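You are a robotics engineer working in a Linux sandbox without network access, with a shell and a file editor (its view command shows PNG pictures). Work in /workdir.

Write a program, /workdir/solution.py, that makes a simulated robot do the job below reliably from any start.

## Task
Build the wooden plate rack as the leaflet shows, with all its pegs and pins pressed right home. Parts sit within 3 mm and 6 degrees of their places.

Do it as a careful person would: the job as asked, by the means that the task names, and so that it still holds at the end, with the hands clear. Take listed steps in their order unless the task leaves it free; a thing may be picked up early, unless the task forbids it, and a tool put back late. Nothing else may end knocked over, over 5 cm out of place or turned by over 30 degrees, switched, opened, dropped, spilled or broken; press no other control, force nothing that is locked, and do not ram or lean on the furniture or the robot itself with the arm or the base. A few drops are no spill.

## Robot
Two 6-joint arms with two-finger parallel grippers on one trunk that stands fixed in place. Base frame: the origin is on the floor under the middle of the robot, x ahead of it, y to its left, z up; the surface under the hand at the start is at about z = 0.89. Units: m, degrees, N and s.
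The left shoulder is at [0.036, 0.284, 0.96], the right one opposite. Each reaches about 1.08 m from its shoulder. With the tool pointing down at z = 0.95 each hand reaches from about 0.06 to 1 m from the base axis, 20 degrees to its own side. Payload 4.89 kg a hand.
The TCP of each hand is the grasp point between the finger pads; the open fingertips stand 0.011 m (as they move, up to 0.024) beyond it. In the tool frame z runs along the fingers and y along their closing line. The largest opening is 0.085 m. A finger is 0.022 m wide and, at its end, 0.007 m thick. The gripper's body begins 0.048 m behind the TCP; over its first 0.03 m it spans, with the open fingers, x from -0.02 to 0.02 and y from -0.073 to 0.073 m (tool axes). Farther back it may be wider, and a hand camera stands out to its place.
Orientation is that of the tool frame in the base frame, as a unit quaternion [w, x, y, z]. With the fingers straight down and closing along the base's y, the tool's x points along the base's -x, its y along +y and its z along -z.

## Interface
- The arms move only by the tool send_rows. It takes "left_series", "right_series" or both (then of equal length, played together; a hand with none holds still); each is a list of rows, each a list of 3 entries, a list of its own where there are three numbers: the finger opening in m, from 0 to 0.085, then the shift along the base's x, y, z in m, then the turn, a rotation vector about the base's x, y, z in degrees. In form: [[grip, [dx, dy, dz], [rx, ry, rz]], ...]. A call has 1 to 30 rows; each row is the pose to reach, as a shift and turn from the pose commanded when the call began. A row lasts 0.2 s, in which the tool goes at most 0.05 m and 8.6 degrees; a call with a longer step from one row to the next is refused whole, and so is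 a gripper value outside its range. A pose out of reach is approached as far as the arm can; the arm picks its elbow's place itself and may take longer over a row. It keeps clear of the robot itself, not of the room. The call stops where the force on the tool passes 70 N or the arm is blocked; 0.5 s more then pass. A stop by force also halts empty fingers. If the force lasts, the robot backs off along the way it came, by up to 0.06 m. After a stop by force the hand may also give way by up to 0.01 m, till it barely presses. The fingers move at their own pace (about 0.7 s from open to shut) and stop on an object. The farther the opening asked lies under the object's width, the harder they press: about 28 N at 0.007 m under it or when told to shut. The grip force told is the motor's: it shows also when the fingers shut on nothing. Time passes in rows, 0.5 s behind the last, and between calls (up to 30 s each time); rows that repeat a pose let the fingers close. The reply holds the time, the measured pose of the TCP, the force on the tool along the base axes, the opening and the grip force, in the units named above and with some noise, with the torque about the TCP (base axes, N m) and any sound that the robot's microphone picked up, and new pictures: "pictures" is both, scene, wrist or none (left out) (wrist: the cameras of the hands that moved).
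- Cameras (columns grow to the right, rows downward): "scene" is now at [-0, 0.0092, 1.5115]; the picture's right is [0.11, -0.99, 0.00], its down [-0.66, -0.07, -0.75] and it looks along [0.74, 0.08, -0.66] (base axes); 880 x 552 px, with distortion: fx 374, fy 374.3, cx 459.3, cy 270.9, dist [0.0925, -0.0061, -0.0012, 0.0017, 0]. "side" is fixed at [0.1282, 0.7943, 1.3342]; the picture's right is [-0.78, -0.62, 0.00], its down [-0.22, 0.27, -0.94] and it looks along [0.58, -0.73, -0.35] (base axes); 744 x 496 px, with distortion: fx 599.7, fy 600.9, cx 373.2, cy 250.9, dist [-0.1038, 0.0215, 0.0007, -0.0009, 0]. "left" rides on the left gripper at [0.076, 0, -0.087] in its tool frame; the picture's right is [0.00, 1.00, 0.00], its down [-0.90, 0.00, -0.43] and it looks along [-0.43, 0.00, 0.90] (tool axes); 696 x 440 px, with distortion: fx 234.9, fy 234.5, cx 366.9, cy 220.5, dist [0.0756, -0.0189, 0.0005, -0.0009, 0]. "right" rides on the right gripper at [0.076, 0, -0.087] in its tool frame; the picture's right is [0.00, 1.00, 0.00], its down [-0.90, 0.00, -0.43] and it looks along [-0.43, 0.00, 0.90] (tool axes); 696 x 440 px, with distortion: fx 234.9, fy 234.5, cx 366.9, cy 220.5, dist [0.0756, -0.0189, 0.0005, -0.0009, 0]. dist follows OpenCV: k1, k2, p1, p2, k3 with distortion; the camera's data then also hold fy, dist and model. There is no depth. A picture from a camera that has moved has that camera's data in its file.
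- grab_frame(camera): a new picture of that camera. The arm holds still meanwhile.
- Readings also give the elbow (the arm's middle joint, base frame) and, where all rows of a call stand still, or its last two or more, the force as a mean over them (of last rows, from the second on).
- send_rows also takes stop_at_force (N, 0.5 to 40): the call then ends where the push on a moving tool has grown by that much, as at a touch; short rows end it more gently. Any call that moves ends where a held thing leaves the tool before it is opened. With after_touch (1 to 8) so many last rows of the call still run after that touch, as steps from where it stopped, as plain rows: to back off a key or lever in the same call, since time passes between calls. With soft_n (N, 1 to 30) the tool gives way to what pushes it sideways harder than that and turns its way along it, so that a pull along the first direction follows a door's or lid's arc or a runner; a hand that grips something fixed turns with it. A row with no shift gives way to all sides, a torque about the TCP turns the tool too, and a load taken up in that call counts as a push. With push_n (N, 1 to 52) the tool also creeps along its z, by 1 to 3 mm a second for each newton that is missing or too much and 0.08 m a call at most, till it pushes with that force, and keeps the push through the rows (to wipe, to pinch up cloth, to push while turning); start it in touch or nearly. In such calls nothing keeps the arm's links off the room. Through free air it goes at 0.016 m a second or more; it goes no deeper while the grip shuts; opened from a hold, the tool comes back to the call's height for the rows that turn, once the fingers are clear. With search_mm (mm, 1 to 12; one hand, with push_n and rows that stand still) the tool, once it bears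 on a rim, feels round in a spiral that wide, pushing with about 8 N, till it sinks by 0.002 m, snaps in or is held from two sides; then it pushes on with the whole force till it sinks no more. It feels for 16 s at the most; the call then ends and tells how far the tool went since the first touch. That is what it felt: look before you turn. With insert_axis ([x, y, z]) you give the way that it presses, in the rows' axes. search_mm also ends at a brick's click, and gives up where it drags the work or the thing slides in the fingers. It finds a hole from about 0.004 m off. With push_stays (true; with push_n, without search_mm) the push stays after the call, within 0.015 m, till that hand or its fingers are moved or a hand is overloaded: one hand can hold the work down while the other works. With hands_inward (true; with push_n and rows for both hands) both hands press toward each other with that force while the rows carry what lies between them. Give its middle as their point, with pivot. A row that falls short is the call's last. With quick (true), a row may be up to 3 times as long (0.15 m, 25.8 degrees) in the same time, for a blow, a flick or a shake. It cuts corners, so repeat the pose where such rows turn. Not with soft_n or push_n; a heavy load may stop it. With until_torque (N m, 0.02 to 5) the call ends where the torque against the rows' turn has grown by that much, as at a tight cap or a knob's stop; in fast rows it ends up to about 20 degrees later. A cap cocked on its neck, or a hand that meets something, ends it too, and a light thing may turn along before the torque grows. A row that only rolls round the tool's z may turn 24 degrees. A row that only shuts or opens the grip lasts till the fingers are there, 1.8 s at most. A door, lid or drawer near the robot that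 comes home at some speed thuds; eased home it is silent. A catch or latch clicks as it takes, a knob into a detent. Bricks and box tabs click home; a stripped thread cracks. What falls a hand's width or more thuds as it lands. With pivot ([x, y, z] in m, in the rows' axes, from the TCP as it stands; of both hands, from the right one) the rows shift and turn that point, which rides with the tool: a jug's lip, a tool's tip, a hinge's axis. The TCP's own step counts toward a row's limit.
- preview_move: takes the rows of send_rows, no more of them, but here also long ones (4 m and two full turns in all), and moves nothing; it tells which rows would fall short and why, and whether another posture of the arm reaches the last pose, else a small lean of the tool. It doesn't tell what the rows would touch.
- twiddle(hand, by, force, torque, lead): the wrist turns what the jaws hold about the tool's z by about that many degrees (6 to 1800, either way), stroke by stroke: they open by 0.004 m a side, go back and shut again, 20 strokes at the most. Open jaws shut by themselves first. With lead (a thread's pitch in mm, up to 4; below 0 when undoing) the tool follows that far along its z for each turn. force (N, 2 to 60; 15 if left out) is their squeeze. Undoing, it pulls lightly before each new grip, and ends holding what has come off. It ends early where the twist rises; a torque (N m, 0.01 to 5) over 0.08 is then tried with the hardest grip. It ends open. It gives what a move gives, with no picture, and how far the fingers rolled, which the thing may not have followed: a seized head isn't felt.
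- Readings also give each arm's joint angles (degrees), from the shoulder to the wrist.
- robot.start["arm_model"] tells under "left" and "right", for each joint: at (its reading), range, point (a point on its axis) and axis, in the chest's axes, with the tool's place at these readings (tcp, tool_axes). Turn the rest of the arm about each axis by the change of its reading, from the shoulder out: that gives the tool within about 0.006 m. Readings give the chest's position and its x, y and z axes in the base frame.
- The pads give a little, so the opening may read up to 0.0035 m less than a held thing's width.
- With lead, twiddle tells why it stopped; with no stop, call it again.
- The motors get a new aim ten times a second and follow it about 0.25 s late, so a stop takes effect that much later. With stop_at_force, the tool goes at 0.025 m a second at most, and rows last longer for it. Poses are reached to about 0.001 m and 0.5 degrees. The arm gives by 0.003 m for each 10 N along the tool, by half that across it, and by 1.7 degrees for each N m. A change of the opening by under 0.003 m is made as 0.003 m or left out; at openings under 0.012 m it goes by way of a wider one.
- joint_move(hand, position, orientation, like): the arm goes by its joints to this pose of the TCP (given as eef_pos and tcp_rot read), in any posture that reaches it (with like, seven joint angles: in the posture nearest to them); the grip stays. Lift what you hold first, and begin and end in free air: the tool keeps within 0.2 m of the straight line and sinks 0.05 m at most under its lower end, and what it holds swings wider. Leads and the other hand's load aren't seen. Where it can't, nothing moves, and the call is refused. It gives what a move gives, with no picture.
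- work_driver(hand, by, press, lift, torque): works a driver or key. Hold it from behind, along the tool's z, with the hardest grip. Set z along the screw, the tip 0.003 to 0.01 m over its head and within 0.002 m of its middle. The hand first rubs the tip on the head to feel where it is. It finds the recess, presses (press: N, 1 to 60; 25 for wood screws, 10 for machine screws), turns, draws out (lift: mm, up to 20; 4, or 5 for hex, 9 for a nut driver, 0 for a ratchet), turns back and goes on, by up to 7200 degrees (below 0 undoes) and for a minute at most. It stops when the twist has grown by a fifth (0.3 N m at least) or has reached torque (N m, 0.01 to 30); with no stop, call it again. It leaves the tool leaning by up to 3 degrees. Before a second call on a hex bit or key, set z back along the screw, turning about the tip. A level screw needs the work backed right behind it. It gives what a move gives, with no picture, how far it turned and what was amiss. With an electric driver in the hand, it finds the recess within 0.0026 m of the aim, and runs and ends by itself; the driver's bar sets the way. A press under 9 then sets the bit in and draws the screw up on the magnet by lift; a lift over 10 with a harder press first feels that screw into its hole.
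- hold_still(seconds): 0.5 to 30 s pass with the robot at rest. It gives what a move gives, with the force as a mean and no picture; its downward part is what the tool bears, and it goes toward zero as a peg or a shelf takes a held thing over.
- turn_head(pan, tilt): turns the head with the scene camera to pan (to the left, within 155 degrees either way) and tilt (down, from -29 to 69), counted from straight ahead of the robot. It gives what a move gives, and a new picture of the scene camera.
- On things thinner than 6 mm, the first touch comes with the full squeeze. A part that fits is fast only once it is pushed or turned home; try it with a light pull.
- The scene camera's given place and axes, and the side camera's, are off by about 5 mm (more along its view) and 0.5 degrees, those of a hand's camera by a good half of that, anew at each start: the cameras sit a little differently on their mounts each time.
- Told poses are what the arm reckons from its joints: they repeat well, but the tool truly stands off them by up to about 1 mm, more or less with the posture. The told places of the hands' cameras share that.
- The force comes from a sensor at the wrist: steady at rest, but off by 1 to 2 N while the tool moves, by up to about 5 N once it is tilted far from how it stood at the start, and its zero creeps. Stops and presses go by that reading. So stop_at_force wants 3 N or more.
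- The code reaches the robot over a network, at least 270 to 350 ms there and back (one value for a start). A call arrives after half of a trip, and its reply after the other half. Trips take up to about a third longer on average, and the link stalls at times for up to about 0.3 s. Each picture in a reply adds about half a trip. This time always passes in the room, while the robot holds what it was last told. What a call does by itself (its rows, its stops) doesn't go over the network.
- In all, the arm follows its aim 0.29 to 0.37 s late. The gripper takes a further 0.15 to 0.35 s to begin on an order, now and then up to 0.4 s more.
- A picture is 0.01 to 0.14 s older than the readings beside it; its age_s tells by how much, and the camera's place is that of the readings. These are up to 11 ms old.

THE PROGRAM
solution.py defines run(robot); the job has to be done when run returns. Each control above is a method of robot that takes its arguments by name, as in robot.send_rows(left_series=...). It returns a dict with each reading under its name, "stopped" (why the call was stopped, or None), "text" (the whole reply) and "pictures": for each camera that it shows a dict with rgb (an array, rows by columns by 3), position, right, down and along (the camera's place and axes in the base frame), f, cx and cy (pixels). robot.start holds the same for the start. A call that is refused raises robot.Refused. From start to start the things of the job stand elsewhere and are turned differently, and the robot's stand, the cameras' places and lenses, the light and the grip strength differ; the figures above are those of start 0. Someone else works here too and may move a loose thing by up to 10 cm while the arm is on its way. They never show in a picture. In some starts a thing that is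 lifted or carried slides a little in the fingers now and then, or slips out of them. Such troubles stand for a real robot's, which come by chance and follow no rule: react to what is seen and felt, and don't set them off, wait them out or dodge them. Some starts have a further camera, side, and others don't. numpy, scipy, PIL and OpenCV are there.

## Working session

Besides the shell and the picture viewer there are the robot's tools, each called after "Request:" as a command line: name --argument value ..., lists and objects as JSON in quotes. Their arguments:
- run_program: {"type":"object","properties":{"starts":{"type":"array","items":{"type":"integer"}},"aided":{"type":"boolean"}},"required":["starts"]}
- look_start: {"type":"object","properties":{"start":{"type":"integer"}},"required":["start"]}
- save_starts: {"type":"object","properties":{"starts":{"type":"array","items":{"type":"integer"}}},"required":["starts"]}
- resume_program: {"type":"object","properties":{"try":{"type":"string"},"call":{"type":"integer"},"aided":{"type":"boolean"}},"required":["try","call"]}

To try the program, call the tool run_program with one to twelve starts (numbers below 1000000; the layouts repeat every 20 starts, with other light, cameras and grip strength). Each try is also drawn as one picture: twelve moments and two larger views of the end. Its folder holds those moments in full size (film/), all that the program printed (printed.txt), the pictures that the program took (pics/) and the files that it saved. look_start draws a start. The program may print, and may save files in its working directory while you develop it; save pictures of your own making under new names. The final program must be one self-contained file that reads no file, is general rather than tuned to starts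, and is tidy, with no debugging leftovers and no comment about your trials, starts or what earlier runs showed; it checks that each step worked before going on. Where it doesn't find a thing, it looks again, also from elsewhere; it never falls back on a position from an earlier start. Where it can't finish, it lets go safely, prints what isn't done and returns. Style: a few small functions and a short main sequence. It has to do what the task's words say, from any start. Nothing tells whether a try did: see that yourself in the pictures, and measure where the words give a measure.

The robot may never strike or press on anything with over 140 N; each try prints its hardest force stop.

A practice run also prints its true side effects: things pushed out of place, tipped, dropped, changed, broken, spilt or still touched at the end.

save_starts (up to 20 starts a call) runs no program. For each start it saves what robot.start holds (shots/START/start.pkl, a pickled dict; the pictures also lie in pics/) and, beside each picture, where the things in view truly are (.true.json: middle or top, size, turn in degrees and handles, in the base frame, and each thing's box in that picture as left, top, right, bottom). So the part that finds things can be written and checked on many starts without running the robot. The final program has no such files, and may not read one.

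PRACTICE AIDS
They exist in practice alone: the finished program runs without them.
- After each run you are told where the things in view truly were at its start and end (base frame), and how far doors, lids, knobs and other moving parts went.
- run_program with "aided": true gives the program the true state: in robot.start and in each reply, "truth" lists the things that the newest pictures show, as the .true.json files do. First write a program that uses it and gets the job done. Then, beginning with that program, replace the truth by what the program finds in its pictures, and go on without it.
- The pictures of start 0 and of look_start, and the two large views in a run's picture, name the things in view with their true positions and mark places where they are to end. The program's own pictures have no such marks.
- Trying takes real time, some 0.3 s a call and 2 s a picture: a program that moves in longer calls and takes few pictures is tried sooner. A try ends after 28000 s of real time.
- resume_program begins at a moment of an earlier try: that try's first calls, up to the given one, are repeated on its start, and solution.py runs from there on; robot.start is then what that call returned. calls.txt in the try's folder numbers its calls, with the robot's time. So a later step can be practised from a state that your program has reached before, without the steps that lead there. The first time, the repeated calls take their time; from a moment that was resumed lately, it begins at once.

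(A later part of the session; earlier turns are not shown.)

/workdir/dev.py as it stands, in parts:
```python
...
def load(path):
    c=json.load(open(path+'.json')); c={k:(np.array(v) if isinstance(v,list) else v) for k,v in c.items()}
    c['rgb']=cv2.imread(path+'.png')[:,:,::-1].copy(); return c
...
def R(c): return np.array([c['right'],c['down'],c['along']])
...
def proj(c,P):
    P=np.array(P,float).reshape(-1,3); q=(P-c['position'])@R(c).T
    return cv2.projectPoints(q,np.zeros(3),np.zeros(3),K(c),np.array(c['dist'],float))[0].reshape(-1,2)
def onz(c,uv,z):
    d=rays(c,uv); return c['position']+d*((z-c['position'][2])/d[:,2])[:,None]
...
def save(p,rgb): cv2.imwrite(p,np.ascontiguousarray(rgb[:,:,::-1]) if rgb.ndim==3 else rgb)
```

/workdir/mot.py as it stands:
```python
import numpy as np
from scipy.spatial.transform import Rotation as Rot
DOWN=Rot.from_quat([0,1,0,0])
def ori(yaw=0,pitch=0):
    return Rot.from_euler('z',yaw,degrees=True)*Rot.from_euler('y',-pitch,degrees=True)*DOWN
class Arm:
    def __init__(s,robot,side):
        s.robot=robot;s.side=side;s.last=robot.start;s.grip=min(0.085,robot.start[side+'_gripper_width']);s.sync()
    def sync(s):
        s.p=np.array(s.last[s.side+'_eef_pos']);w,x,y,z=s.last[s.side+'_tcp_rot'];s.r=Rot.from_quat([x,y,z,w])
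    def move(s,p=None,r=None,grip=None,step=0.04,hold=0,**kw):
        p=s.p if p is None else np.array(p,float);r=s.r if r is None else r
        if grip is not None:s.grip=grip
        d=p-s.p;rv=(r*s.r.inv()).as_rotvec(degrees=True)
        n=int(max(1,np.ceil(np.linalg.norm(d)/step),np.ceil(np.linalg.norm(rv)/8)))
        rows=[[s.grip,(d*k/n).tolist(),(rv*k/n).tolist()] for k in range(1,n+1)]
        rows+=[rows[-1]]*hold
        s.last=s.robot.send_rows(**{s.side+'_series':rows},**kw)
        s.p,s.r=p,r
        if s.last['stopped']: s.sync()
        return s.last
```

View /workdir/v/a.png

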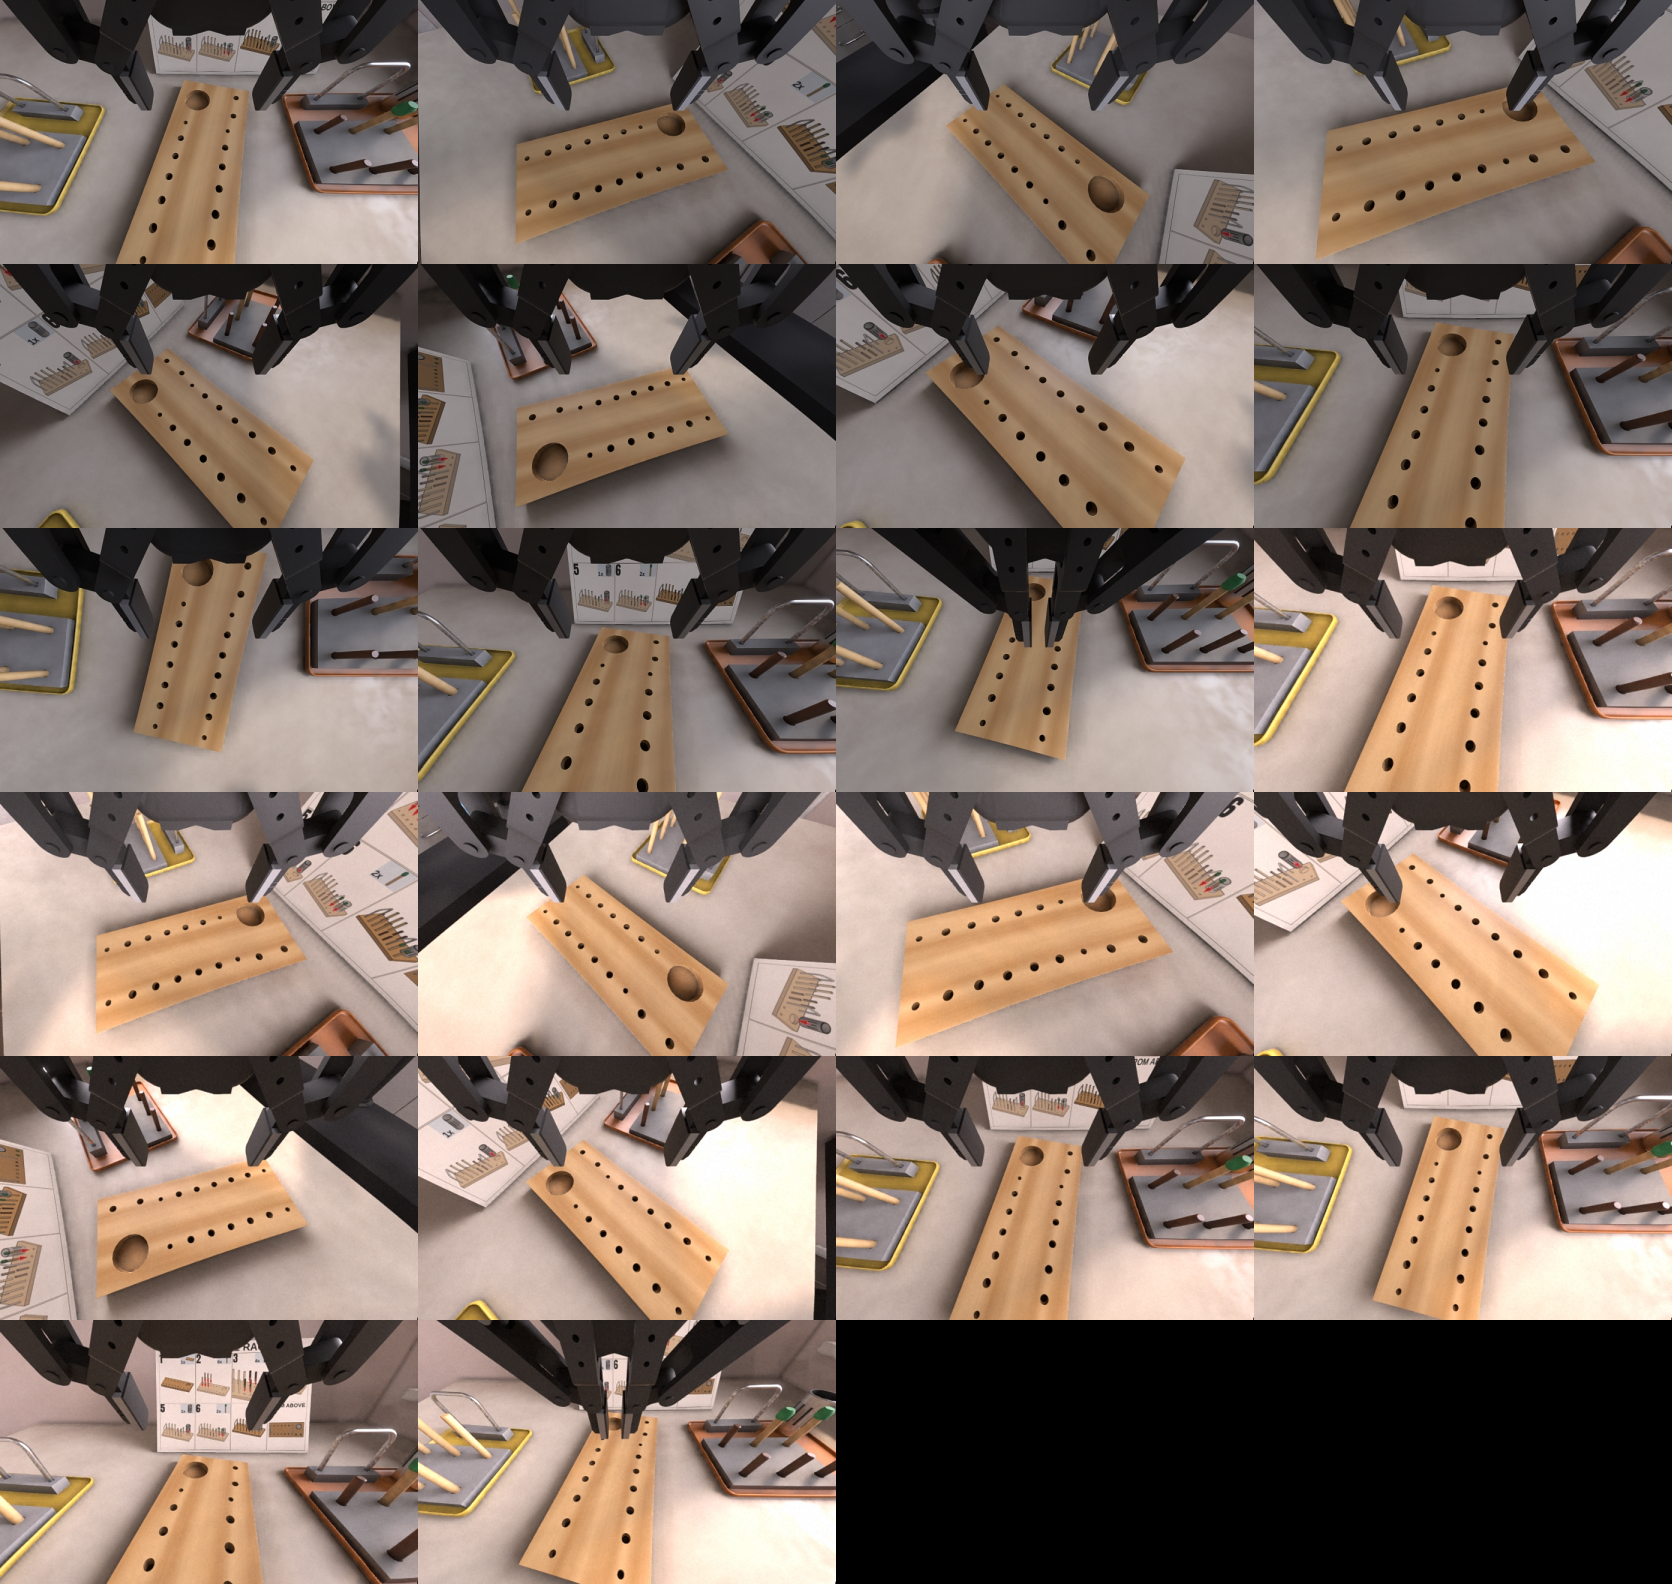

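```bash
cd /workdir; cat > ba.py <<'E'
from dev import *
import glob
from scipy.optimize import least_squares
from scipy.spatial.transform import Rotation as Rot
from scipy.ndimage import map_coordinates
H=np.array([(u,v) for u in(-162,-125,-87,-49,-11,27,64) for v in(-45,45)]+[(103,-52),(153,-52)])*1e-3
RAD=np.array([4.3]*2+[6.2]*10+[4.3]*2+[6.2]*2)*1e-3
def place(b,pts,z):
    c,s=np.cos(b[2]),np.sin(b[2]);pts=np.atleast_2d(pts)
    return np.c_[b[0]+c*pts[:,0]-s*pts[:,1],b[1]+s*pts[:,0]+c*pts[:,1],np.full(len(pts),z)]
def hole(c,p,r):
    g=c['rgb'][...,0].astype(np.float32)
    res=0.0004;a=np.arange(-0.016,0.016,res);X,Y=np.meshgrid(a,a)
    uv=proj(c,np.c_[p[0]+X.ravel(),p[1]+Y.ravel(),np.full(X.size,p[2])])
    if (uv<2).any() or (uv>np.array(g.shape[::-1])-3).any(): return None
    im=map_coordinates(g,uv.T[::-1],order=1).reshape(X.shape)
    m=(im<0.72*np.median(im)).astype(np.uint8);k,l,s,cen=cv2.connectedComponentsWithStats(m)
    cs=[i for i in range(1,k) if 0.6<s[i,4]*res**2/(np.pi*r*r)<1.4]
    if not cs: return None
    q=p[:2]+a[0]+cen[cs[0]]*res
    th=np.linspace(0,2*np.pi,32,endpoint=False);D=np.c_[np.cos(th),np.sin(th)];rr=np.arange(r-0.003,r+0.003,0.0002)
    for it in range(2):
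        P=q+D[:,None]*rr[None,:,None];uv=proj(c,np.c_[P.reshape(-1,2),np.full(P.size//2,p[2])])
        pr=map_coordinates(g,uv.T[::-1],order=3,prefilter=False).reshape(32,-1)
        gr=np.maximum(np.diff(pr,axis=1),0)**3;e=(gr*(rr[1:]-0.0001)).sum(1)/(gr.sum(1)+1e-9)
        s=least_squares(lambda x:D@x[:2]+x[2]-e*1e3,[0,0,r*1e3],loss='soft_l1',f_scale=0.2);q=q+s.x[:2]*1e-3
    if np.std(s.fun)>0.35: return None
    return proj(c,[[*q,p[2]]])[0],s.x[2]
def fix(c,m):
    c=dict(c);Rm=R(c);c['position']=c['position']+m[:3]@Rm
    c['right'],c['down'],c['along']=Rot.from_rotvec(m[3:6]).as_matrix()@Rm;return c
if __name__=='__main__':
  for side in('left','right'):
    fs=[f[:-4] for f in sorted(glob.glob(f'runs/003_start0/pics/*{side}.png'))]
    cams=[load(f) for f in fs];b0=np.array([0.68,0.107,np.radians(-13)])
    obs=[(k,i,h[0],h[1]) for k,c in enumerate(cams) for i,p in enumerate(place(b0,H,0.915)) if (h:=hole(c,p,RAD[i])) is not None]
    for mode in('fixH','freeH','freez'):
        def res(x):
            Hh=H+(x[10:].reshape(-1,2) if mode=='freeH' else 0)
            P=place(x[6:9],Hh,0.915+(x[9] if mode=='freez' else 0));out=[]
            for k,c in enumerate(cams):
                o=[o for o in obs if o[0]==k]
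                if o: out.append((proj(fix(c,x[:6]),P[[a[1] for a in o]])-[a[2] for a in o]).ravel())
            return np.r_[np.concatenate(out),x[10:]*100,x[9]*10]
        s=least_squares(res,np.r_[np.zeros(6),b0,np.zeros(33)],loss='soft_l1',f_scale=0.3,x_scale=1e-3)
        print(side,mode,len(obs),'rms px',np.sqrt(np.mean(s.fun[:-33]**2)).round(3),'t mm',(s.x[:3]*1e3).round(2),'r deg',np.degrees(s.x[3:6]).round(2),'board',(s.x[6:8]*1e3).round(2),np.degrees(s.x[8]).round(2),(s.x[9]*1e3).round(2))
        if mode=='freeH': print(((H+s.x[10:].reshape(-1,2))*1e3).round(1).tolist())
        if mode=='fixH':
            for k,c in enumerate(cams):
                o=[o for o in obs if o[0]==k]
                if o:
                    e=onz(fix(c,s.x[:6]),[a[2] for a in o],0.915)-place(s.x[6:9],H,0.915)[[a[1] for a in o]]
                    print('  ',k,len(o),(e.mean(0)*1e3).round(2)[:2],(e.std(0)*1e3).round(2)[:2])
    print([np.mean([o[3] for o in obs if o[1]==i]).round(2).item() for i in range(16)])
E
python3 ba.py
```

```text
left fixH 169 rms px 0.168 t mm [ 4.86  1.64 -0.53] r deg [ 0.17 -0.    0.12] board [679.55 107.74] -12.94 0.0
   0 14 [-0.04 -0.13] [0.15 0.11]
   1 14 [-0.21 -0.06] [0.09 0.04]
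   2 16 [0.07 0.01] [0.1  0.16]
   3 15 [-0.18 -0.23] [0.1  0.11]
   4 16 [-0.06  0.12] [0.13 0.14]
   5 15 [-0.    0.01] [0.1  0.06]
   6 16 [-0.17  0.23] [0.09 0.11]
   7 14 [0.09 0.11] [0.08 0.04]
   8 13 [0.03 0.03] [0.05 0.04]
   9 16 [0.34 0.04] [0.06 0.14]
   10 11 [-0.31 -0.19] [0.15 0.06]
   11 9 [ 0.12 -0.01] [0.04 0.06]
left freeH 169 rms px 0.145 t mm [4.88 1.5  0.14] r deg [0.19 0.   0.12] board [679.59 107.75] -12.94 -0.0
[[-161.5, -44.9], [-161.7, 44.9], [-124.7, -44.9], [-124.7, 44.9], [-86.8, -44.9], [-86.8, 44.9], [-48.9, -45.0], [-48.9, 44.8], [-11.0, -45.0], [-11.0, 44.9], [26.9, -44.9], [26.8, 44.9], [63.7, -44.9], [63.7, 44.8], [102.6, -51.8], [152.3, -51.8]]
left freez 169 rms px 0.144 t mm [4.85 1.18 0.19] r deg [ 0.2  -0.    0.11] board [679.53 107.74] -12.95 -0.87
[4.14, 4.11, 6.04, 6.04, 6.02, 6.04, 5.98, 5.98, 5.96, 5.99, 5.97, 5.98, 4.1, 4.09, 6.0, 5.94]
right fixH 168 rms px 0.2 t mm [-0.36  1.45 -1.05] r deg [-0.18 -0.18  0.07] board [680.55 107.55] -12.82 0.0
   0 13 [ 0.04 -0.06] [0.3  0.21]
   1 12 [-0.08  0.04] [0.08 0.07]
   2 16 [-0.08 -0.02] [0.06 0.14]
   3 15 [ 0.05 -0.04] [0.11 0.12]
   4 16 [-0.03  0.02] [0.1  0.12]
   5 14 [-0.07 -0.1 ] [0.08 0.1 ]
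   6 16 [0.34 0.38] [0.06 0.09]
   7 15 [-0.09 -0.27] [0.06 0.06]
   8 14 [-0.23  0.1 ] [0.06 0.11]
   9 15 [-0.03 -0.08] [0.07 0.05]
   10 8 [ 0.55 -0.05] [0.07 0.15]
   11 14 [0.61 0.07] [0.17 0.18]
right freeH 168 rms px 0.191 t mm [-0.18  1.42 -1.5 ] r deg [-0.17 -0.14  0.1 ] board [680.51 107.55] -12.81 0.0
[[-162.2, -45.1], [-162.1, 45.1], [-125.2, -45.0], [-125.2, 45.1], [-87.2, -45.0], [-87.2, 45.1], [-49.1, -45.1], [-49.1, 45.1], [-11.0, -45.1], [-11.0, 45.1], [27.1, -45.1], [27.1, 45.1], [64.2, -45.1], [64.2, 45.1], [103.2, -52.1], [153.5, -52.1]]
right freez 168 rms px 0.161 t mm [-0.38  1.9  -1.92] r deg [-0.18 -0.18  0.07] board [680.55 107.55] -12.82 1.01
[3.95, 4.06, 5.92, 5.95, 5.88, 5.92, 5.82, 5.88, 5.81, 5.9, 5.85, 5.87, 3.88, 3.97, 5.86, 5.82]
```

```bash
cd /workdir; cat mot.py > solution.py; cat >> solution.py <<'E'
def run(robot):
    L=Arm(robot,'left');Rr=Arm(robot,'right')
    def rep(a,tag=''):
        o=a.last;s=a.side
        print(tag,'cmd',(a.p*1e3).round(1),'pos',o[s+'_eef_pos'],'F',o[s+'_ft_force'],'T',o[s+'_ft_torque'],'w',o[s+'_gripper_width'],o[s+'_finger_force'],o['stopped'],o.get('sound',''))
    def hole(u,v):
        a=np.radians(-12.94);return np.array([.67955+np.cos(a)*u-np.sin(a)*v,.10774+np.sin(a)*u+np.cos(a)*v])
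    L.move([0.627,0.382,1.06],ori(-6),grip=0.04,hold=1,pictures='wrist');rep(L)
    L.move([0.627,0.382,0.999],step=0.02,hold=1,pictures='wrist');rep(L)
    L.move(grip=0.0,hold=2,pictures='wrist');rep(L,'grip')
    L.move([0.627,0.382,1.005],step=0.002,hold=2);rep(L,'lift')
    L.move([0.627,0.382,1.13],step=0.02,hold=2,pictures='wrist');rep(L,'lift')
    h=hole(-.125,.045)
    L.move([*h,1.13],ori(-13),hold=2);rep(L,'over')
    L.move([*h,1.025],hold=2,pictures='wrist');rep(L,'over')
    for z in np.arange(1.022,0.985,-0.002):
        L.move([*h,z],hold=2);rep(L)
        if L.last['stopped'] or L.last['left_ft_force'][2]>45: break
    print(L.last['text'])
    robot.grab_frame(camera='left')
    L.move(L.p+[0,0,0.008],hold=2);rep(L)
    L.move(grip=0.04,hold=2);rep(L)
    L.move([*h,1.05],hold=1,pictures='wrist')
    L.move(grip=0.0,hold=2);rep(L)
    L.move([*h,1.0],step=0.004,stop_at_force=4);rep(L,'touch');print(L.last['text'])
    for k in range(12):
        L.move(L.p-[0,0,0.002],hold=2);rep(L)
        if L.last['stopped'] or L.last['left_ft_force'][2]>45: break
    L.move([*h,1.1],hold=1,pictures='both')
E
```

```text
(no output)
```

Request:
run_program --starts '[0]'

```text
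start 0: the program ran to its end; ended at 71 s after 44 calls; force stops 0; side effects: none; picture: runs/004_start0/film.png
truly, at the start (base frame, m): plate rack board middle [0.68, 0.107, 0.902], turned -13.0 degrees; steel hoop middle [0.785, 0.433, 0.952], turned -6.0 degrees; steel hoop middle [0.81, -0.195, 0.951], turned 0.0 degrees; steel spoon pot middle [0.798, -0.33, 0.941], turned -90.0 degrees; long peg middle [0.64, 0.514, 0.951], turned -96.0 degrees; long peg middle [0.633, 0.448, 0.951], turned -96.0 degrees; long peg middle [0.627, 0.382, 0.951], turned -96.0 degrees; long peg middle [0.717, 0.506, 0.951], turned -96.0 degrees; long peg middle [0.71, 0.44, 0.951], turned -96.0 degrees; long peg middle [0.703, 0.375, 0.951], turned -96.0 degrees; short peg middle [0.658, -0.134, 0.929], turned -90.0 degrees; short peg middle [0.658, -0.2, 0.929], turned -90.0 degrees; short peg middle [0.658, -0.266, 0.929], turned -90.0 degrees; short peg middle [0.735, -0.134, 0.929], turned -90.0 degrees; green-tipped pin middle [0.735, -0.2, 0.946], turned -90.0 degrees; green-tipped pin middle [0.735, -0.266, 0.946], turned -90.0 degrees
truly, at the end (base frame, m): plate rack board middle [0.68, 0.107, 0.902], turned -13.0 degrees; steel hoop middle [0.785, 0.433, 0.952], turned -6.0 degrees; steel hoop middle [0.81, -0.195, 0.951], turned 0.0 degrees; steel spoon pot middle [0.798, -0.33, 0.941], turned -90.0 degrees; long peg middle [0.64, 0.514, 0.951], turned -96.0 degrees; long peg middle [0.633, 0.448, 0.951], turned -96.0 degrees; long peg middle [0.568, 0.179, 0.956], turned -103.0 degrees; long peg middle [0.717, 0.506, 0.951], turned -96.0 degrees; long peg middle [0.71, 0.44, 0.951], turned -96.0 degrees; long peg middle [0.703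, 0.375, 0.951], turned -96.0 degrees; short peg middle [0.658, -0.134, 0.929], turned -90.0 degrees; short peg middle [0.658, -0.2, 0.929], turned -90.0 degrees; short peg middle [0.658, -0.266, 0.929], turned -90.0 degrees; short peg middle [0.735, -0.134, 0.929], turned -90.0 degrees; green-tipped pin middle [0.735, -0.2, 0.946], turned -90.0 degrees; green-tipped pin middle [0.735, -0.266, 0.946], turned -90.0 degrees
 cmd [ 568.5  179.1 1036.6] pos [0.5685, 0.1791, 1.0366] F [-0.4, 0.2, 1.0] T [-0.04, -0.03, 0.02] w 0.0 17.6 stopped in row 6 (left hand): the force on the tool changed by as much as was asked; the commanded pose now lies on the row's line, as far along as the tool got 
time_s: 52.7
left_eef_pos: [0.5685, 0.1791, 1.0366]
left_tcp_rot: [0.001, 0.115, 0.993, -0.001]
left_ft_force: [-0.4, 0.2, 1.0]
left_ft_torque: [-0.04, -0.03, 0.02]
left_gripper_width: 0.0
left_finger_force: 17.6
left_joint angles: [11.5, 9.1, 0.0, 95.8, 105.0, 89.9, -1.7]
left_elbow: [0.1249, 0.4001, 1.38]
right_eef_pos: [0.5041, -0.2443, 1.191]
right_tcp_rot: [0.0, -0.001, 1.0, 0.0]
right_ft_force: [-0.4, 0.2, 0.1]
right_ft_torque: [-0.02, -0.05, 0.0]
right_gripper_width: 0.0851
right_finger_force: 0.1
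right_joint angles: [5.3, -4.1, 0.0, 86.9, 82.8, 90.0, 5.2]
right_elbow: [0.0289, -0.4161, 1.384]
left joints allow a turn about the tool's z of: [170.0, -170.0]
chest position: [-0.0001, -0.0, 0.9599]
chest axes: [[1.0, 0.0, 0.0], [0.0, 1.0, 0.0], [0.0, 0.0, 1.0]]
head pan, tilt: [6.1, 41.7]
stopped in row 6 (left hand): the force on the tool changed by as much as was asked; the commanded pose now lies on the row's line, as far along as the tool got
 cmd [ 568.5  179.1 1034.6] pos [0.5676, 0.1792, 1.0366] F [0.2, 0.1, 4.4] T [0.02, -0.01, 0.01] w 0.0 18.0 None 
 cmd [ 568.5  179.1 1032.6] pos [0.5679, 0.1791, 1.0366] F [-0.2, 0.1, 8.7] T [0.02, 0.02, 0.0] w 0.0 18.0 None 
 cmd [ 568.5  179.1 1030.6] pos [0.5684, 0.1794, 1.0365] F [-0.9, -0.1, 12.6] T [0.0, -0.06, 0.01] w 0.0 18.5 None 
 cmd [ 568.5  179.1 1028.6] pos [0.5682, 0.1791, 1.0364] F [0.0, 0.2, 17.3] T [-0.01, 0.03, 0.0] w 0.0 18.5 None 
 cmd [ 568.5  179.1 1026.6] pos [0.5681, 0.1787, 1.0364] F [-0.3, 0.0, 21.3] T [0.02, -0.01, 0.01] w 0.0 18.0 None 
 cmd [ 568.5  179.1 1024.6] pos [0.5683, 0.1793, 1.0363] F [0.0, -0.4, 25.3] T [0.08, 0.03, 0.0] w 0.0 17.9 None 
 cmd [ 568.5  179.1 1022.6] pos [0.5687, 0.179, 1.0362] F [-0.2, -0.6, 30.2] T [0.07, 0.06, 0.02] w 0.0 18.3 None 
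 cmd [ 568.5  179.1 1020.6] pos [0.5687, 0.1791, 1.0362] F [-0.3, -0.5, 34.7] T [0.08, 0.05, 0.02] w 0.0 17.9 None 
 cmd [ 568.5  179.1 1018.6] pos [0.5686, 0.1787, 1.0362] F [-0.2, 0.0, 38.8] T [0.01, 0.01, 0.01] w 0.0 17.7 None 
 cmd [ 568.5  179.1 1016.6] pos [0.569, 0.1788, 1.0361] F [-1.2, 0.0, 41.6] T [0.02, -0.03, 0.0] w 0.0 18.3 None 
 cmd [ 568.5  179.1 1014.6] pos [0.5686, 0.1789, 1.0361] F [-0.4, 0.5, 45.9] T [-0.02, 0.02, 0.01] w 0.0 17.7 None
```

```bash
cd /workdir; cat runs/004_start0/printed.txt | grep -v -E '^(right_|chest|head|left_elbow|left_joint)'; cat > sheet.py <<'E'
import sys,glob,cv2,numpy as np
def sheet(fs,out,cols=3,scale=0.9,crop=None):
    ims=[]
    for f in fs:
        im=cv2.imread(f)
        if 'left' in f or 'right' in f: im=im[::-1,::-1]
        if crop: im=im[crop[0]:crop[1],crop[2]:crop[3]]
        im=cv2.resize(np.ascontiguousarray(im),None,fx=scale,fy=scale,interpolation=cv2.INTER_CUBIC if scale>1 else cv2.INTER_AREA)
        cv2.putText(im,f.split('/')[-1][:-4],(4,16),0,0.55,(0,255,255),1);ims.append(im)
    h=max(i.shape[0] for i in ims);w=max(i.shape[1] for i in ims)
    ims=[cv2.copyMakeBorder(i,0,h-i.shape[0],0,w-i.shape[1],0) for i in ims]
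    while len(ims)%cols: ims.append(ims[0]*0)
    cv2.imwrite(out,np.vstack([np.hstack(ims[i:i+cols]) for i in range(0,len(ims),cols)]))
E
python3 -c "
from sheet import *
sheet([f for f in sorted(glob.glob('runs/004_start0/pics/*left.png'))][1:],'v/a.png',4,1.2,(40,400,160,520))"
```

```text
 cmd [ 627.  382. 1060.] pos [0.627, 0.3826, 1.0599] F [0.2, 0.5, -0.3] T [-0.08, 0.04, -0.01] w 0.0401 0.0 None 
 cmd [627. 382. 999.] pos [0.6269, 0.3823, 0.9993] F [-0.1, 0.6, -0.2] T [-0.1, -0.02, 0.02] w 0.0401 0.1 None 
grip cmd [627. 382. 999.] pos [0.6269, 0.3823, 0.9994] F [-0.1, 0.2, 0.4] T [-0.03, -0.02, 0.02] w 0.012 28.0 None 
lift cmd [ 627.  382. 1005.] pos [0.6267, 0.3821, 1.0047] F [-0.9, 0.8, 0.3] T [-0.12, -0.12, 0.0] w 0.012 27.6 None 
lift cmd [ 627.  382. 1130.] pos [0.6267, 0.382, 1.1303] F [-0.6, 0.3, -0.3] T [-0.07, -0.08, 0.0] w 0.012 28.2 None 
over cmd [ 567.8  179.6 1130. ] pos [0.5673, 0.18, 1.1296] F [0.0, 0.9, 0.0] T [-0.13, 0.03, 0.0] w 0.012 27.7 None 
over cmd [ 567.8  179.6 1025. ] pos [0.568, 0.1793, 1.0246] F [-0.6, 0.5, 0.3] T [-0.08, -0.09, 0.0] w 0.012 27.9 None 
 cmd [ 567.8  179.6 1022. ] pos [0.5683, 0.1792, 1.0217] F [-0.5, 0.1, -0.6] T [-0.02, -0.06, 0.01] w 0.012 27.9 None 
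 cmd [ 567.8  179.6 1020. ] pos [0.5683, 0.1793, 1.0196] F [0.0, 0.4, 0.0] T [-0.08, 0.0, 0.01] w 0.012 27.8 None 
 cmd [ 567.8  179.6 1018. ] pos [0.5683, 0.1793, 1.0178] F [-0.5, -0.2, 0.3] T [-0.05, -0.06, 0.01] w 0.012 28.0 None 
 cmd [ 567.8  179.6 1016. ] pos [0.5683, 0.1789, 1.0162] F [0.1, -0.2, 1.6] T [-0.11, -0.02, 0.01] w 0.012 27.8 None 
 cmd [ 567.8  179.6 1014. ] pos [0.5681, 0.1793, 1.015] F [0.0, -0.7, 3.8] T [-0.14, -0.05, 0.0] w 0.012 27.1 None 
 cmd [ 567.8  179.6 1012. ] pos [0.5681, 0.1791, 1.0139] F [-0.6, 0.3, 5.1] T [-0.18, -0.06, 0.0] w 0.012 27.5 None 
 cmd [ 567.8  179.6 1010. ] pos [0.5683, 0.1791, 1.0109] F [-0.6, 0.5, 3.2] T [-0.21, -0.06, -0.01] w 0.012 28.1 None 
 cmd [ 567.8  179.6 1008. ] pos [0.5682, 0.1791, 1.0101] F [-0.8, 0.6, 5.5] T [-0.18, 0.0, -0.01] w 0.012 27.8 None 
 cmd [ 567.8  179.6 1006. ] pos [0.5683, 0.1793, 1.0094] F [-1.4, 0.8, 8.2] T [-0.18, 0.01, 0.0] w 0.012 28.4 None 
 cmd [ 567.8  179.6 1004. ] pos [0.5683, 0.1788, 1.0092] F [-1.3, 1.0, 10.3] T [-0.17, 0.1, 0.0] w 0.012 27.7 None 
 cmd [ 567.8  179.6 1002. ] pos [0.5684, 0.1793, 1.0066] F [-1.4, 0.6, 9.6] T [-0.2, -0.1, 0.0] w 0.012 27.6 None 
 cmd [ 567.8  179.6 1000. ] pos [0.5684, 0.1793, 1.005] F [-0.7, 0.7, 10.4] T [-0.16, 0.11, 0.01] w 0.012 27.8 None 
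 cmd [567.8 179.6 998. ] pos [0.5683, 0.1791, 1.0041] F [-0.7, -0.3, 14.1] T [-0.04, 0.11, 0.0] w 0.012 28.0 None 
 cmd [567.8 179.6 996. ] pos [0.568, 0.1789, 1.0039] F [-0.5, -0.2, 18.1] T [0.05, 0.05, 0.01] w 0.012 27.8 None 
 cmd [567.8 179.6 994. ] pos [0.5688, 0.1789, 1.0026] F [-0.6, 0.2, 18.6] T [-0.07, -0.06, -0.01] w 0.012 28.0 None 
 cmd [567.8 179.6 992. ] pos [0.5687, 0.1791, 1.0008] F [-0.4, -0.7, 18.5] T [-0.13, -0.01, 0.02] w 0.012 27.9 None 
 cmd [567.8 179.6 990. ] pos [0.5689, 0.1792, 0.997] F [0.0, -1.2, 15.7] T [-0.15, -0.07, 0.01] w 0.012 27.8 None 
 cmd [567.8 179.6 988. ] pos [0.5688, 0.1794, 0.9967] F [-0.5, -1.1, 19.6] T [-0.14, -0.06, 0.01] w 0.012 27.5 None 
 cmd [567.8 179.6 986. ] pos [0.5686, 0.1791, 0.9937] F [-0.4, -0.1, 17.8] T [-0.06, -0.06, -0.01] w 0.012 27.5 None 
time_s: 43.3
left_eef_pos: [0.5686, 0.1791, 0.9937]
left_tcp_rot: [0.002, 0.115, 0.993, -0.002]
left_ft_force: [-0.4, -0.1, 17.8]
left_mean force: [-0.17, -0.06, 17.66]
left_ft_torque: [-0.06, -0.06, -0.01]
left_gripper_width: 0.012
left_finger_force: 27.5
left joints allow a turn about the tool's z of: [170.0, -170.0]
 cmd [567.8 179.6 994. ] pos [0.5679, 0.1794, 0.9942] F [0.8, -0.9, 1.2] T [-0.1, -0.06, 0.01] w 0.012 28.2 None 
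 cmd [567.8 179.6 994. ] pos [0.5679, 0.1792, 0.9942] F [-0.2, -0.1, 0.2] T [0.01, 0.0, 0.03] w 0.0405 0.0 None 
 cmd [ 567.8  179.6 1050. ] pos [0.5676, 0.1801, 1.0498] F [0.3, 0.3, -0.4] T [-0.04, 0.04, 0.01] w 0.0 19.0 None 
touch cmd [ 568.5  179.1 1036.6] pos [0.5685, 0.1791, 1.0366] F [-0.4, 0.2, 1.0] T [-0.04, -0.03, 0.02] w 0.0 17.6 stopped in row 6 (left hand): the force on the tool changed by as much as was asked; the commanded pose now lies on the row's line, as far along as the tool got 
time_s: 52.7
left_eef_pos: [0.5685, 0.1791, 1.0366]
left_tcp_rot: [0.001, 0.115, 0.993, -0.001]
left_ft_force: [-0.4, 0.2, 1.0]
left_ft_torque: [-0.04, -0.03, 0.02]
left_gripper_width: 0.0
left_finger_force: 17.6
left joints allow a turn about the tool's z of: [170.0, -170.0]
stopped in row 6 (left hand): the force on the tool changed by as much as was asked; the commanded pose now lies on the row's line, as far along as the tool got
 cmd [ 568.5  179.1 1034.6] pos [0.5676, 0.1792, 1.0366] F [0.2, 0.1, 4.4] T [0.02, -0.01, 0.01] w 0.0 18.0 None 
 cmd [ 568.5  179.1 1032.6] pos [0.5679, 0.1791, 1.0366] F [-0.2, 0.1, 8.7] T [0.02, 0.02, 0.0] w 0.0 18.0 None 
 cmd [ 568.5  179.1 1030.6] pos [0.5684, 0.1794, 1.0365] F [-0.9, -0.1, 12.6] T [0.0, -0.06, 0.01] w 0.0 18.5 None 
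 cmd [ 568.5  179.1 1028.6] pos [0.5682, 0.1791, 1.0364] F [0.0, 0.2, 17.3] T [-0.01, 0.03, 0.0] w 0.0 18.5 None 
 cmd [ 568.5  179.1 1026.6] pos [0.5681, 0.1787, 1.0364] F [-0.3, 0.0, 21.3] T [0.02, -0.01, 0.01] w 0.0 18.0 None 
 cmd [ 568.5  179.1 1024.6] pos [0.5683, 0.1793, 1.0363] F [0.0, -0.4, 25.3] T [0.08, 0.03, 0.0] w 0.0 17.9 None 
 cmd [ 568.5  179.1 1022.6] pos [0.5687, 0.179, 1.0362] F [-0.2, -0.6, 30.2] T [0.07, 0.06, 0.02] w 0.0 18.3 None 
 cmd [ 568.5  179.1 1020.6] pos [0.5687, 0.1791, 1.0362] F [-0.3, -0.5, 34.7] T [0.08, 0.05, 0.02] w 0.0 17.9 None 
 cmd [ 568.5  179.1 1018.6] pos [0.5686, 0.1787, 1.0362] F [-0.2, 0.0, 38.8] T [0.01, 0.01, 0.01] w 0.0 17.7 None 
 cmd [ 568.5  179.1 1016.6] pos [0.569, 0.1788, 1.0361] F [-1.2, 0.0, 41.6] T [0.02, -0.03, 0.0] w 0.0 18.3 None 
 cmd [ 568.5  179.1 1014.6] pos [0.5686, 0.1789, 1.0361] F [-0.4, 0.5, 45.9] T [-0.02, 0.02, 0.01] w 0.0 17.7 None 
```

View /workdir/v/a.png

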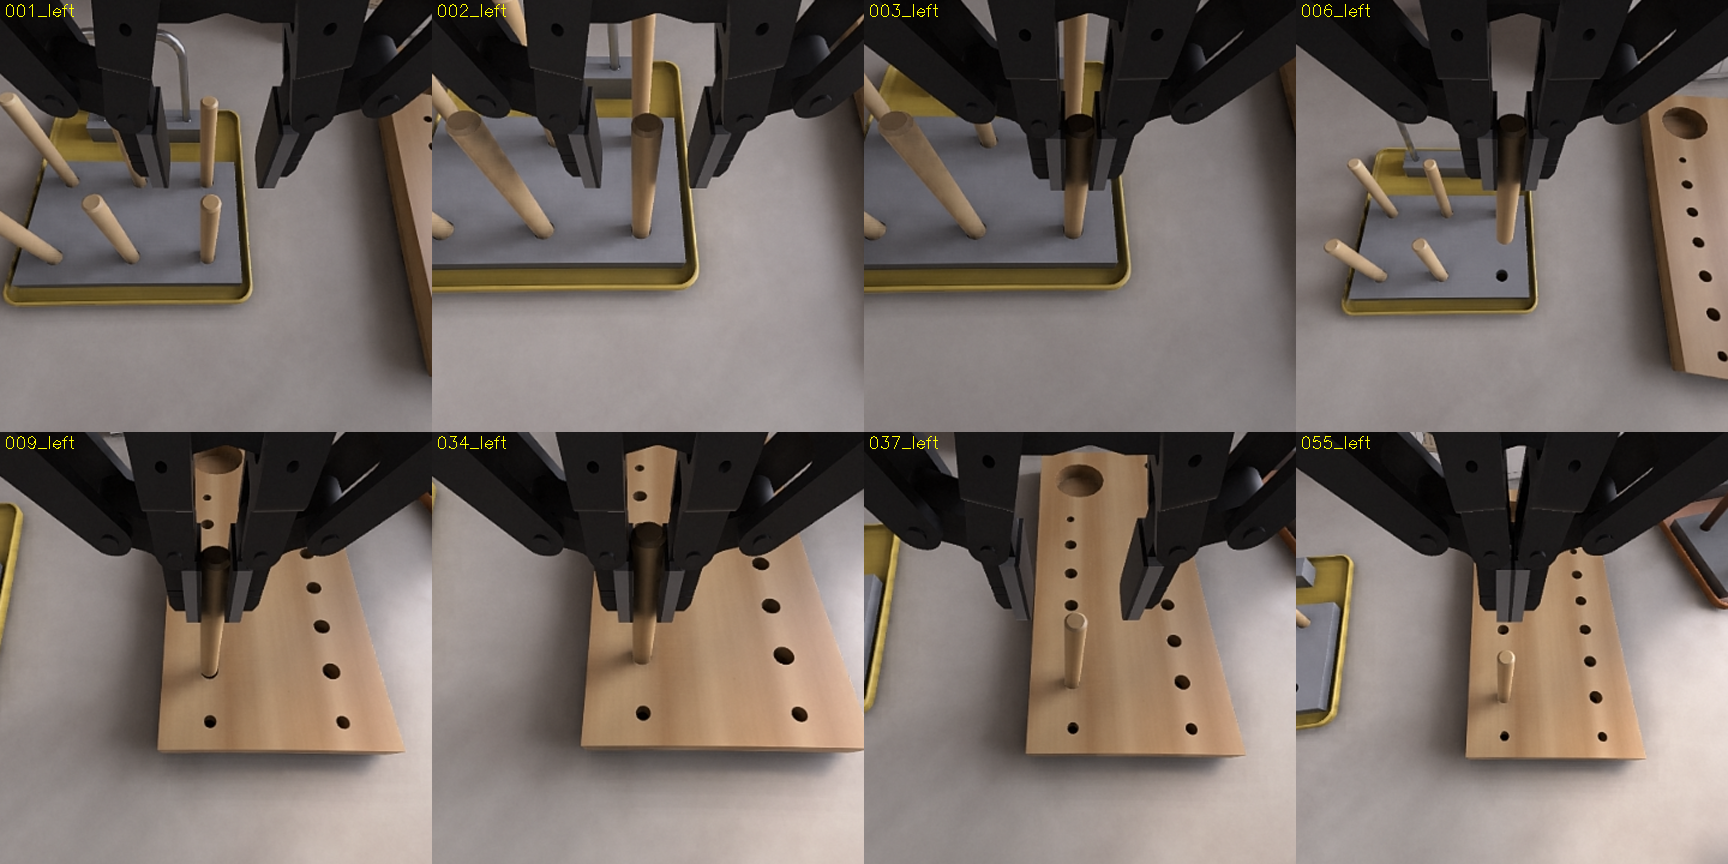

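```bash
cd /workdir; python3 - <<'E'
from dev import *
from ba import place
import glob
B={'L':np.array([.06,.42]),'R':np.array([.06,-.42])}
for z in (0.96,1.0,1.03,1.06,1.1,1.13): print(z,round(np.hypot(np.sqrt(.817**2-(z+.2423-.96)**2)+.0997,.138),3))
for s in range(20):
    T=json.load(open(f'shots/{s}/pics/000_scene.true.json'))['things']
    b=[t for t in T if 'board' in t['name']][0];b=[*b['centre'][:2],np.radians(b['yaw'])]
    def d(a,pts): return np.linalg.norm(place(b,np.array(pts)*1e-3,0)[:,:2]-B[a],axis=1).max().round(2)
    lg=[(u,v) for u in(-125,-87,-49) for v in(-45,45)];sh=[(u,v) for u in(-11,27) for v in(-45,45)]
    print(s,'yaw',round(np.degrees(b[2])),'L: long',d('L',lg),'hoops',d('L',[(-162,0)]),d('L',[(64,0)]),'| R: short',d('R',sh),'hoops',d('R',[(-162,0)]),d('R',[(64,0)]),'pot',d('R',[(129,34)]),'pins',d('R',[(103,-52),(153,-52)]),'| L: pot',d('L',[(129,34)]),'pins',d('L',[(103,-52),(153,-52)]))
E
```

```text
0.96 0.891
1.0 0.877
1.03 0.866
1.06 0.853
1.1 0.833
1.13 0.817
0 yaw -13 L: long 0.66 hoops 0.54 0.76 | R: short 0.87 hoops 0.73 0.85 pot 0.92 pins 0.88 | L: pot 0.81 pins 0.86
1 yaw -16 L: long 0.52 hoops 0.4 0.61 | R: short 0.73 hoops 0.63 0.71 pot 0.77 pins 0.72 | L: pot 0.66 pins 0.71
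2 yaw -166 L: long 0.83 hoops 0.82 0.68 | R: short 0.69 hoops 0.82 0.61 pot 0.53 pins 0.59 | L: pot 0.68 pins 0.62
3 yaw -173 L: long 0.83 hoops 0.83 0.67 | R: short 0.68 hoops 0.79 0.59 pot 0.52 pins 0.59 | L: pot 0.66 pins 0.6
4 yaw -14 L: long 0.55 hoops 0.43 0.64 | R: short 0.76 hoops 0.64 0.74 pot 0.8 pins 0.75 | L: pot 0.69 pins 0.74
5 yaw 2 L: long 0.59 hoops 0.48 0.63 | R: short 0.67 hoops 0.52 0.67 pot 0.74 pins 0.71 | L: pot 0.67 pins 0.74
6 yaw 8 L: long 0.6 hoops 0.49 0.67 | R: short 0.85 hoops 0.68 0.85 pot 0.93 pins 0.9 | L: pot 0.71 pins 0.77
7 yaw -9 L: long 0.54 hoops 0.42 0.61 | R: short 0.73 hoops 0.61 0.71 pot 0.78 pins 0.73 | L: pot 0.66 pins 0.71
8 yaw 52 L: long 0.71 hoops 0.68 0.66 | R: short 0.71 hoops 0.52 0.74 pot 0.79 pins 0.83 | L: pot 0.63 pins 0.72
9 yaw -45 L: long 0.58 hoops 0.46 0.69 | R: short 0.7 hoops 0.66 0.66 pot 0.7 pins 0.63 | L: pot 0.76 pins 0.78
10 yaw 157 L: long 0.82 hoops 0.84 0.62 | R: short 0.72 hoops 0.77 0.65 pot 0.59 pins 0.68 | L: pot 0.57 pins 0.57
11 yaw 164 L: long 0.77 hoops 0.8 0.57 | R: short 0.83 hoops 0.88 0.76 pot 0.7 pins 0.79 | L: pot 0.52 pins 0.53
12 yaw -2 L: long 0.57 hoops 0.46 0.64 | R: short 0.75 hoops 0.6 0.74 pot 0.81 pins 0.77 | L: pot 0.68 pins 0.74
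13 yaw 28 L: long 0.64 hoops 0.56 0.65 | R: short 0.73 hoops 0.54 0.75 pot 0.82 pins 0.83 | L: pot 0.66 pins 0.74
14 yaw -165 L: long 0.72 hoops 0.71 0.58 | R: short 0.65 hoops 0.77 0.57 pot 0.49 pins 0.56 | L: pot 0.59 pins 0.52
15 yaw -92 L: long 0.64 hoops 0.57 0.65 | R: short 0.81 hoops 0.89 0.72 pot 0.71 pins 0.66 | L: pot 0.71 pins 0.66
16 yaw 155 L: long 0.76 hoops 0.8 0.57 | R: short 0.84 hoops 0.87 0.78 pot 0.73 pins 0.82 | L: pot 0.51 pins 0.54
17 yaw 1 L: long 0.5 hoops 0.39 0.58 | R: short 0.8 hoops 0.66 0.79 pot 0.86 pins 0.82 | L: pot 0.62 pins 0.68
18 yaw 155 L: long 0.79 hoops 0.82 0.59 | R: short 0.73 hoops 0.77 0.66 pot 0.61 pins 0.7 | L: pot 0.54 pins 0.55
19 yaw -87 L: long 0.66 hoops 0.57 0.69 | R: short 0.77 hoops 0.84 0.69 pot 0.68 pins 0.62 | L: pot 0.76 pins 0.72
```

```bash
cd /workdir; python3 - <<'E'
from dev import *
from ba import fix
# kit geometry relative to holder frame
for s in range(20):
    T=json.load(open(f'shots/{s}/pics/000_scene.true.json'))['things']
    L=np.array([t['centre'][:2] for t in T if t['name']=='long peg']);c=L.mean(0)
    d=L[0]-L[2]+L[3]-L[5];a=np.arctan2(d[1],d[0])-np.pi/2;Rm=np.array([[np.cos(a),np.sin(a)],[-np.sin(a),np.cos(a)]])
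    h=[t['centre'][:2] for t in T if t['name']=='steel hoop'];h.sort(key=lambda p:-p[1])
    if s<5: print(s,np.degrees(a).round(1),((L-c)@Rm.T*1e3).round(1).tolist(),(Rm@(h[0]-c)*1e3).round(1))
ml=np.r_[np.array([4.85,1.18,0.19])*1e-3,np.radians([0.2,0,0.11])];mr=np.r_[np.array([-.38,1.9,-1.92])*1e-3,np.radians([-.18,-.18,0.07])]
a=fix(load('runs/002_start0/pics/021_left'),ml);b=fix(load('runs/002_start0/pics/026_right'),mr)
A=cv2.resize(a['rgb'][::-1,::-1][30:300,190:430],None,fx=3.6,fy=3.6,interpolation=cv2.INTER_CUBIC);B=cv2.resize(b['rgb'][::-1,::-1][20:290,200:480],None,fx=3.6,fy=3.6,interpolation=cv2.INTER_CUBIC)
save('v/a.png',np.hstack([A,B]))
E
```

```text
0 -5.9 [[-38.6, 66.2], [-38.9, -0.1], [-38.1, -66.4], [38.8, 66.1], [38.6, -0.2], [38.2, -65.6]] [113.9   0.5]
1 -11.3 [[-38.7, 66.2], [-38.7, -0.1], [-38.7, -66.4], [38.7, 66.4], [38.7, 0.1], [38.7, -66.2]] [113.3  -0.3]
2 -13.6 [[-38.6, 65.8], [-38.1, 0.0], [-38.6, -65.9], [38.6, 65.9], [38.1, -0.0], [38.6, -65.8]] [113.3  -0.3]
3 8.7 [[-38.5, 65.8], [-38.4, -0.0], [-38.4, -65.8], [38.5, 66.1], [38.5, 0.3], [38.4, -66.4]] [113.3   0. ]
4 -4.6 [[-38.1, 66.3], [-38.8, 0.1], [-38.5, -66.1], [38.2, 65.4], [38.4, 0.2], [38.7, -66.0]] [113.7   0.2]
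```

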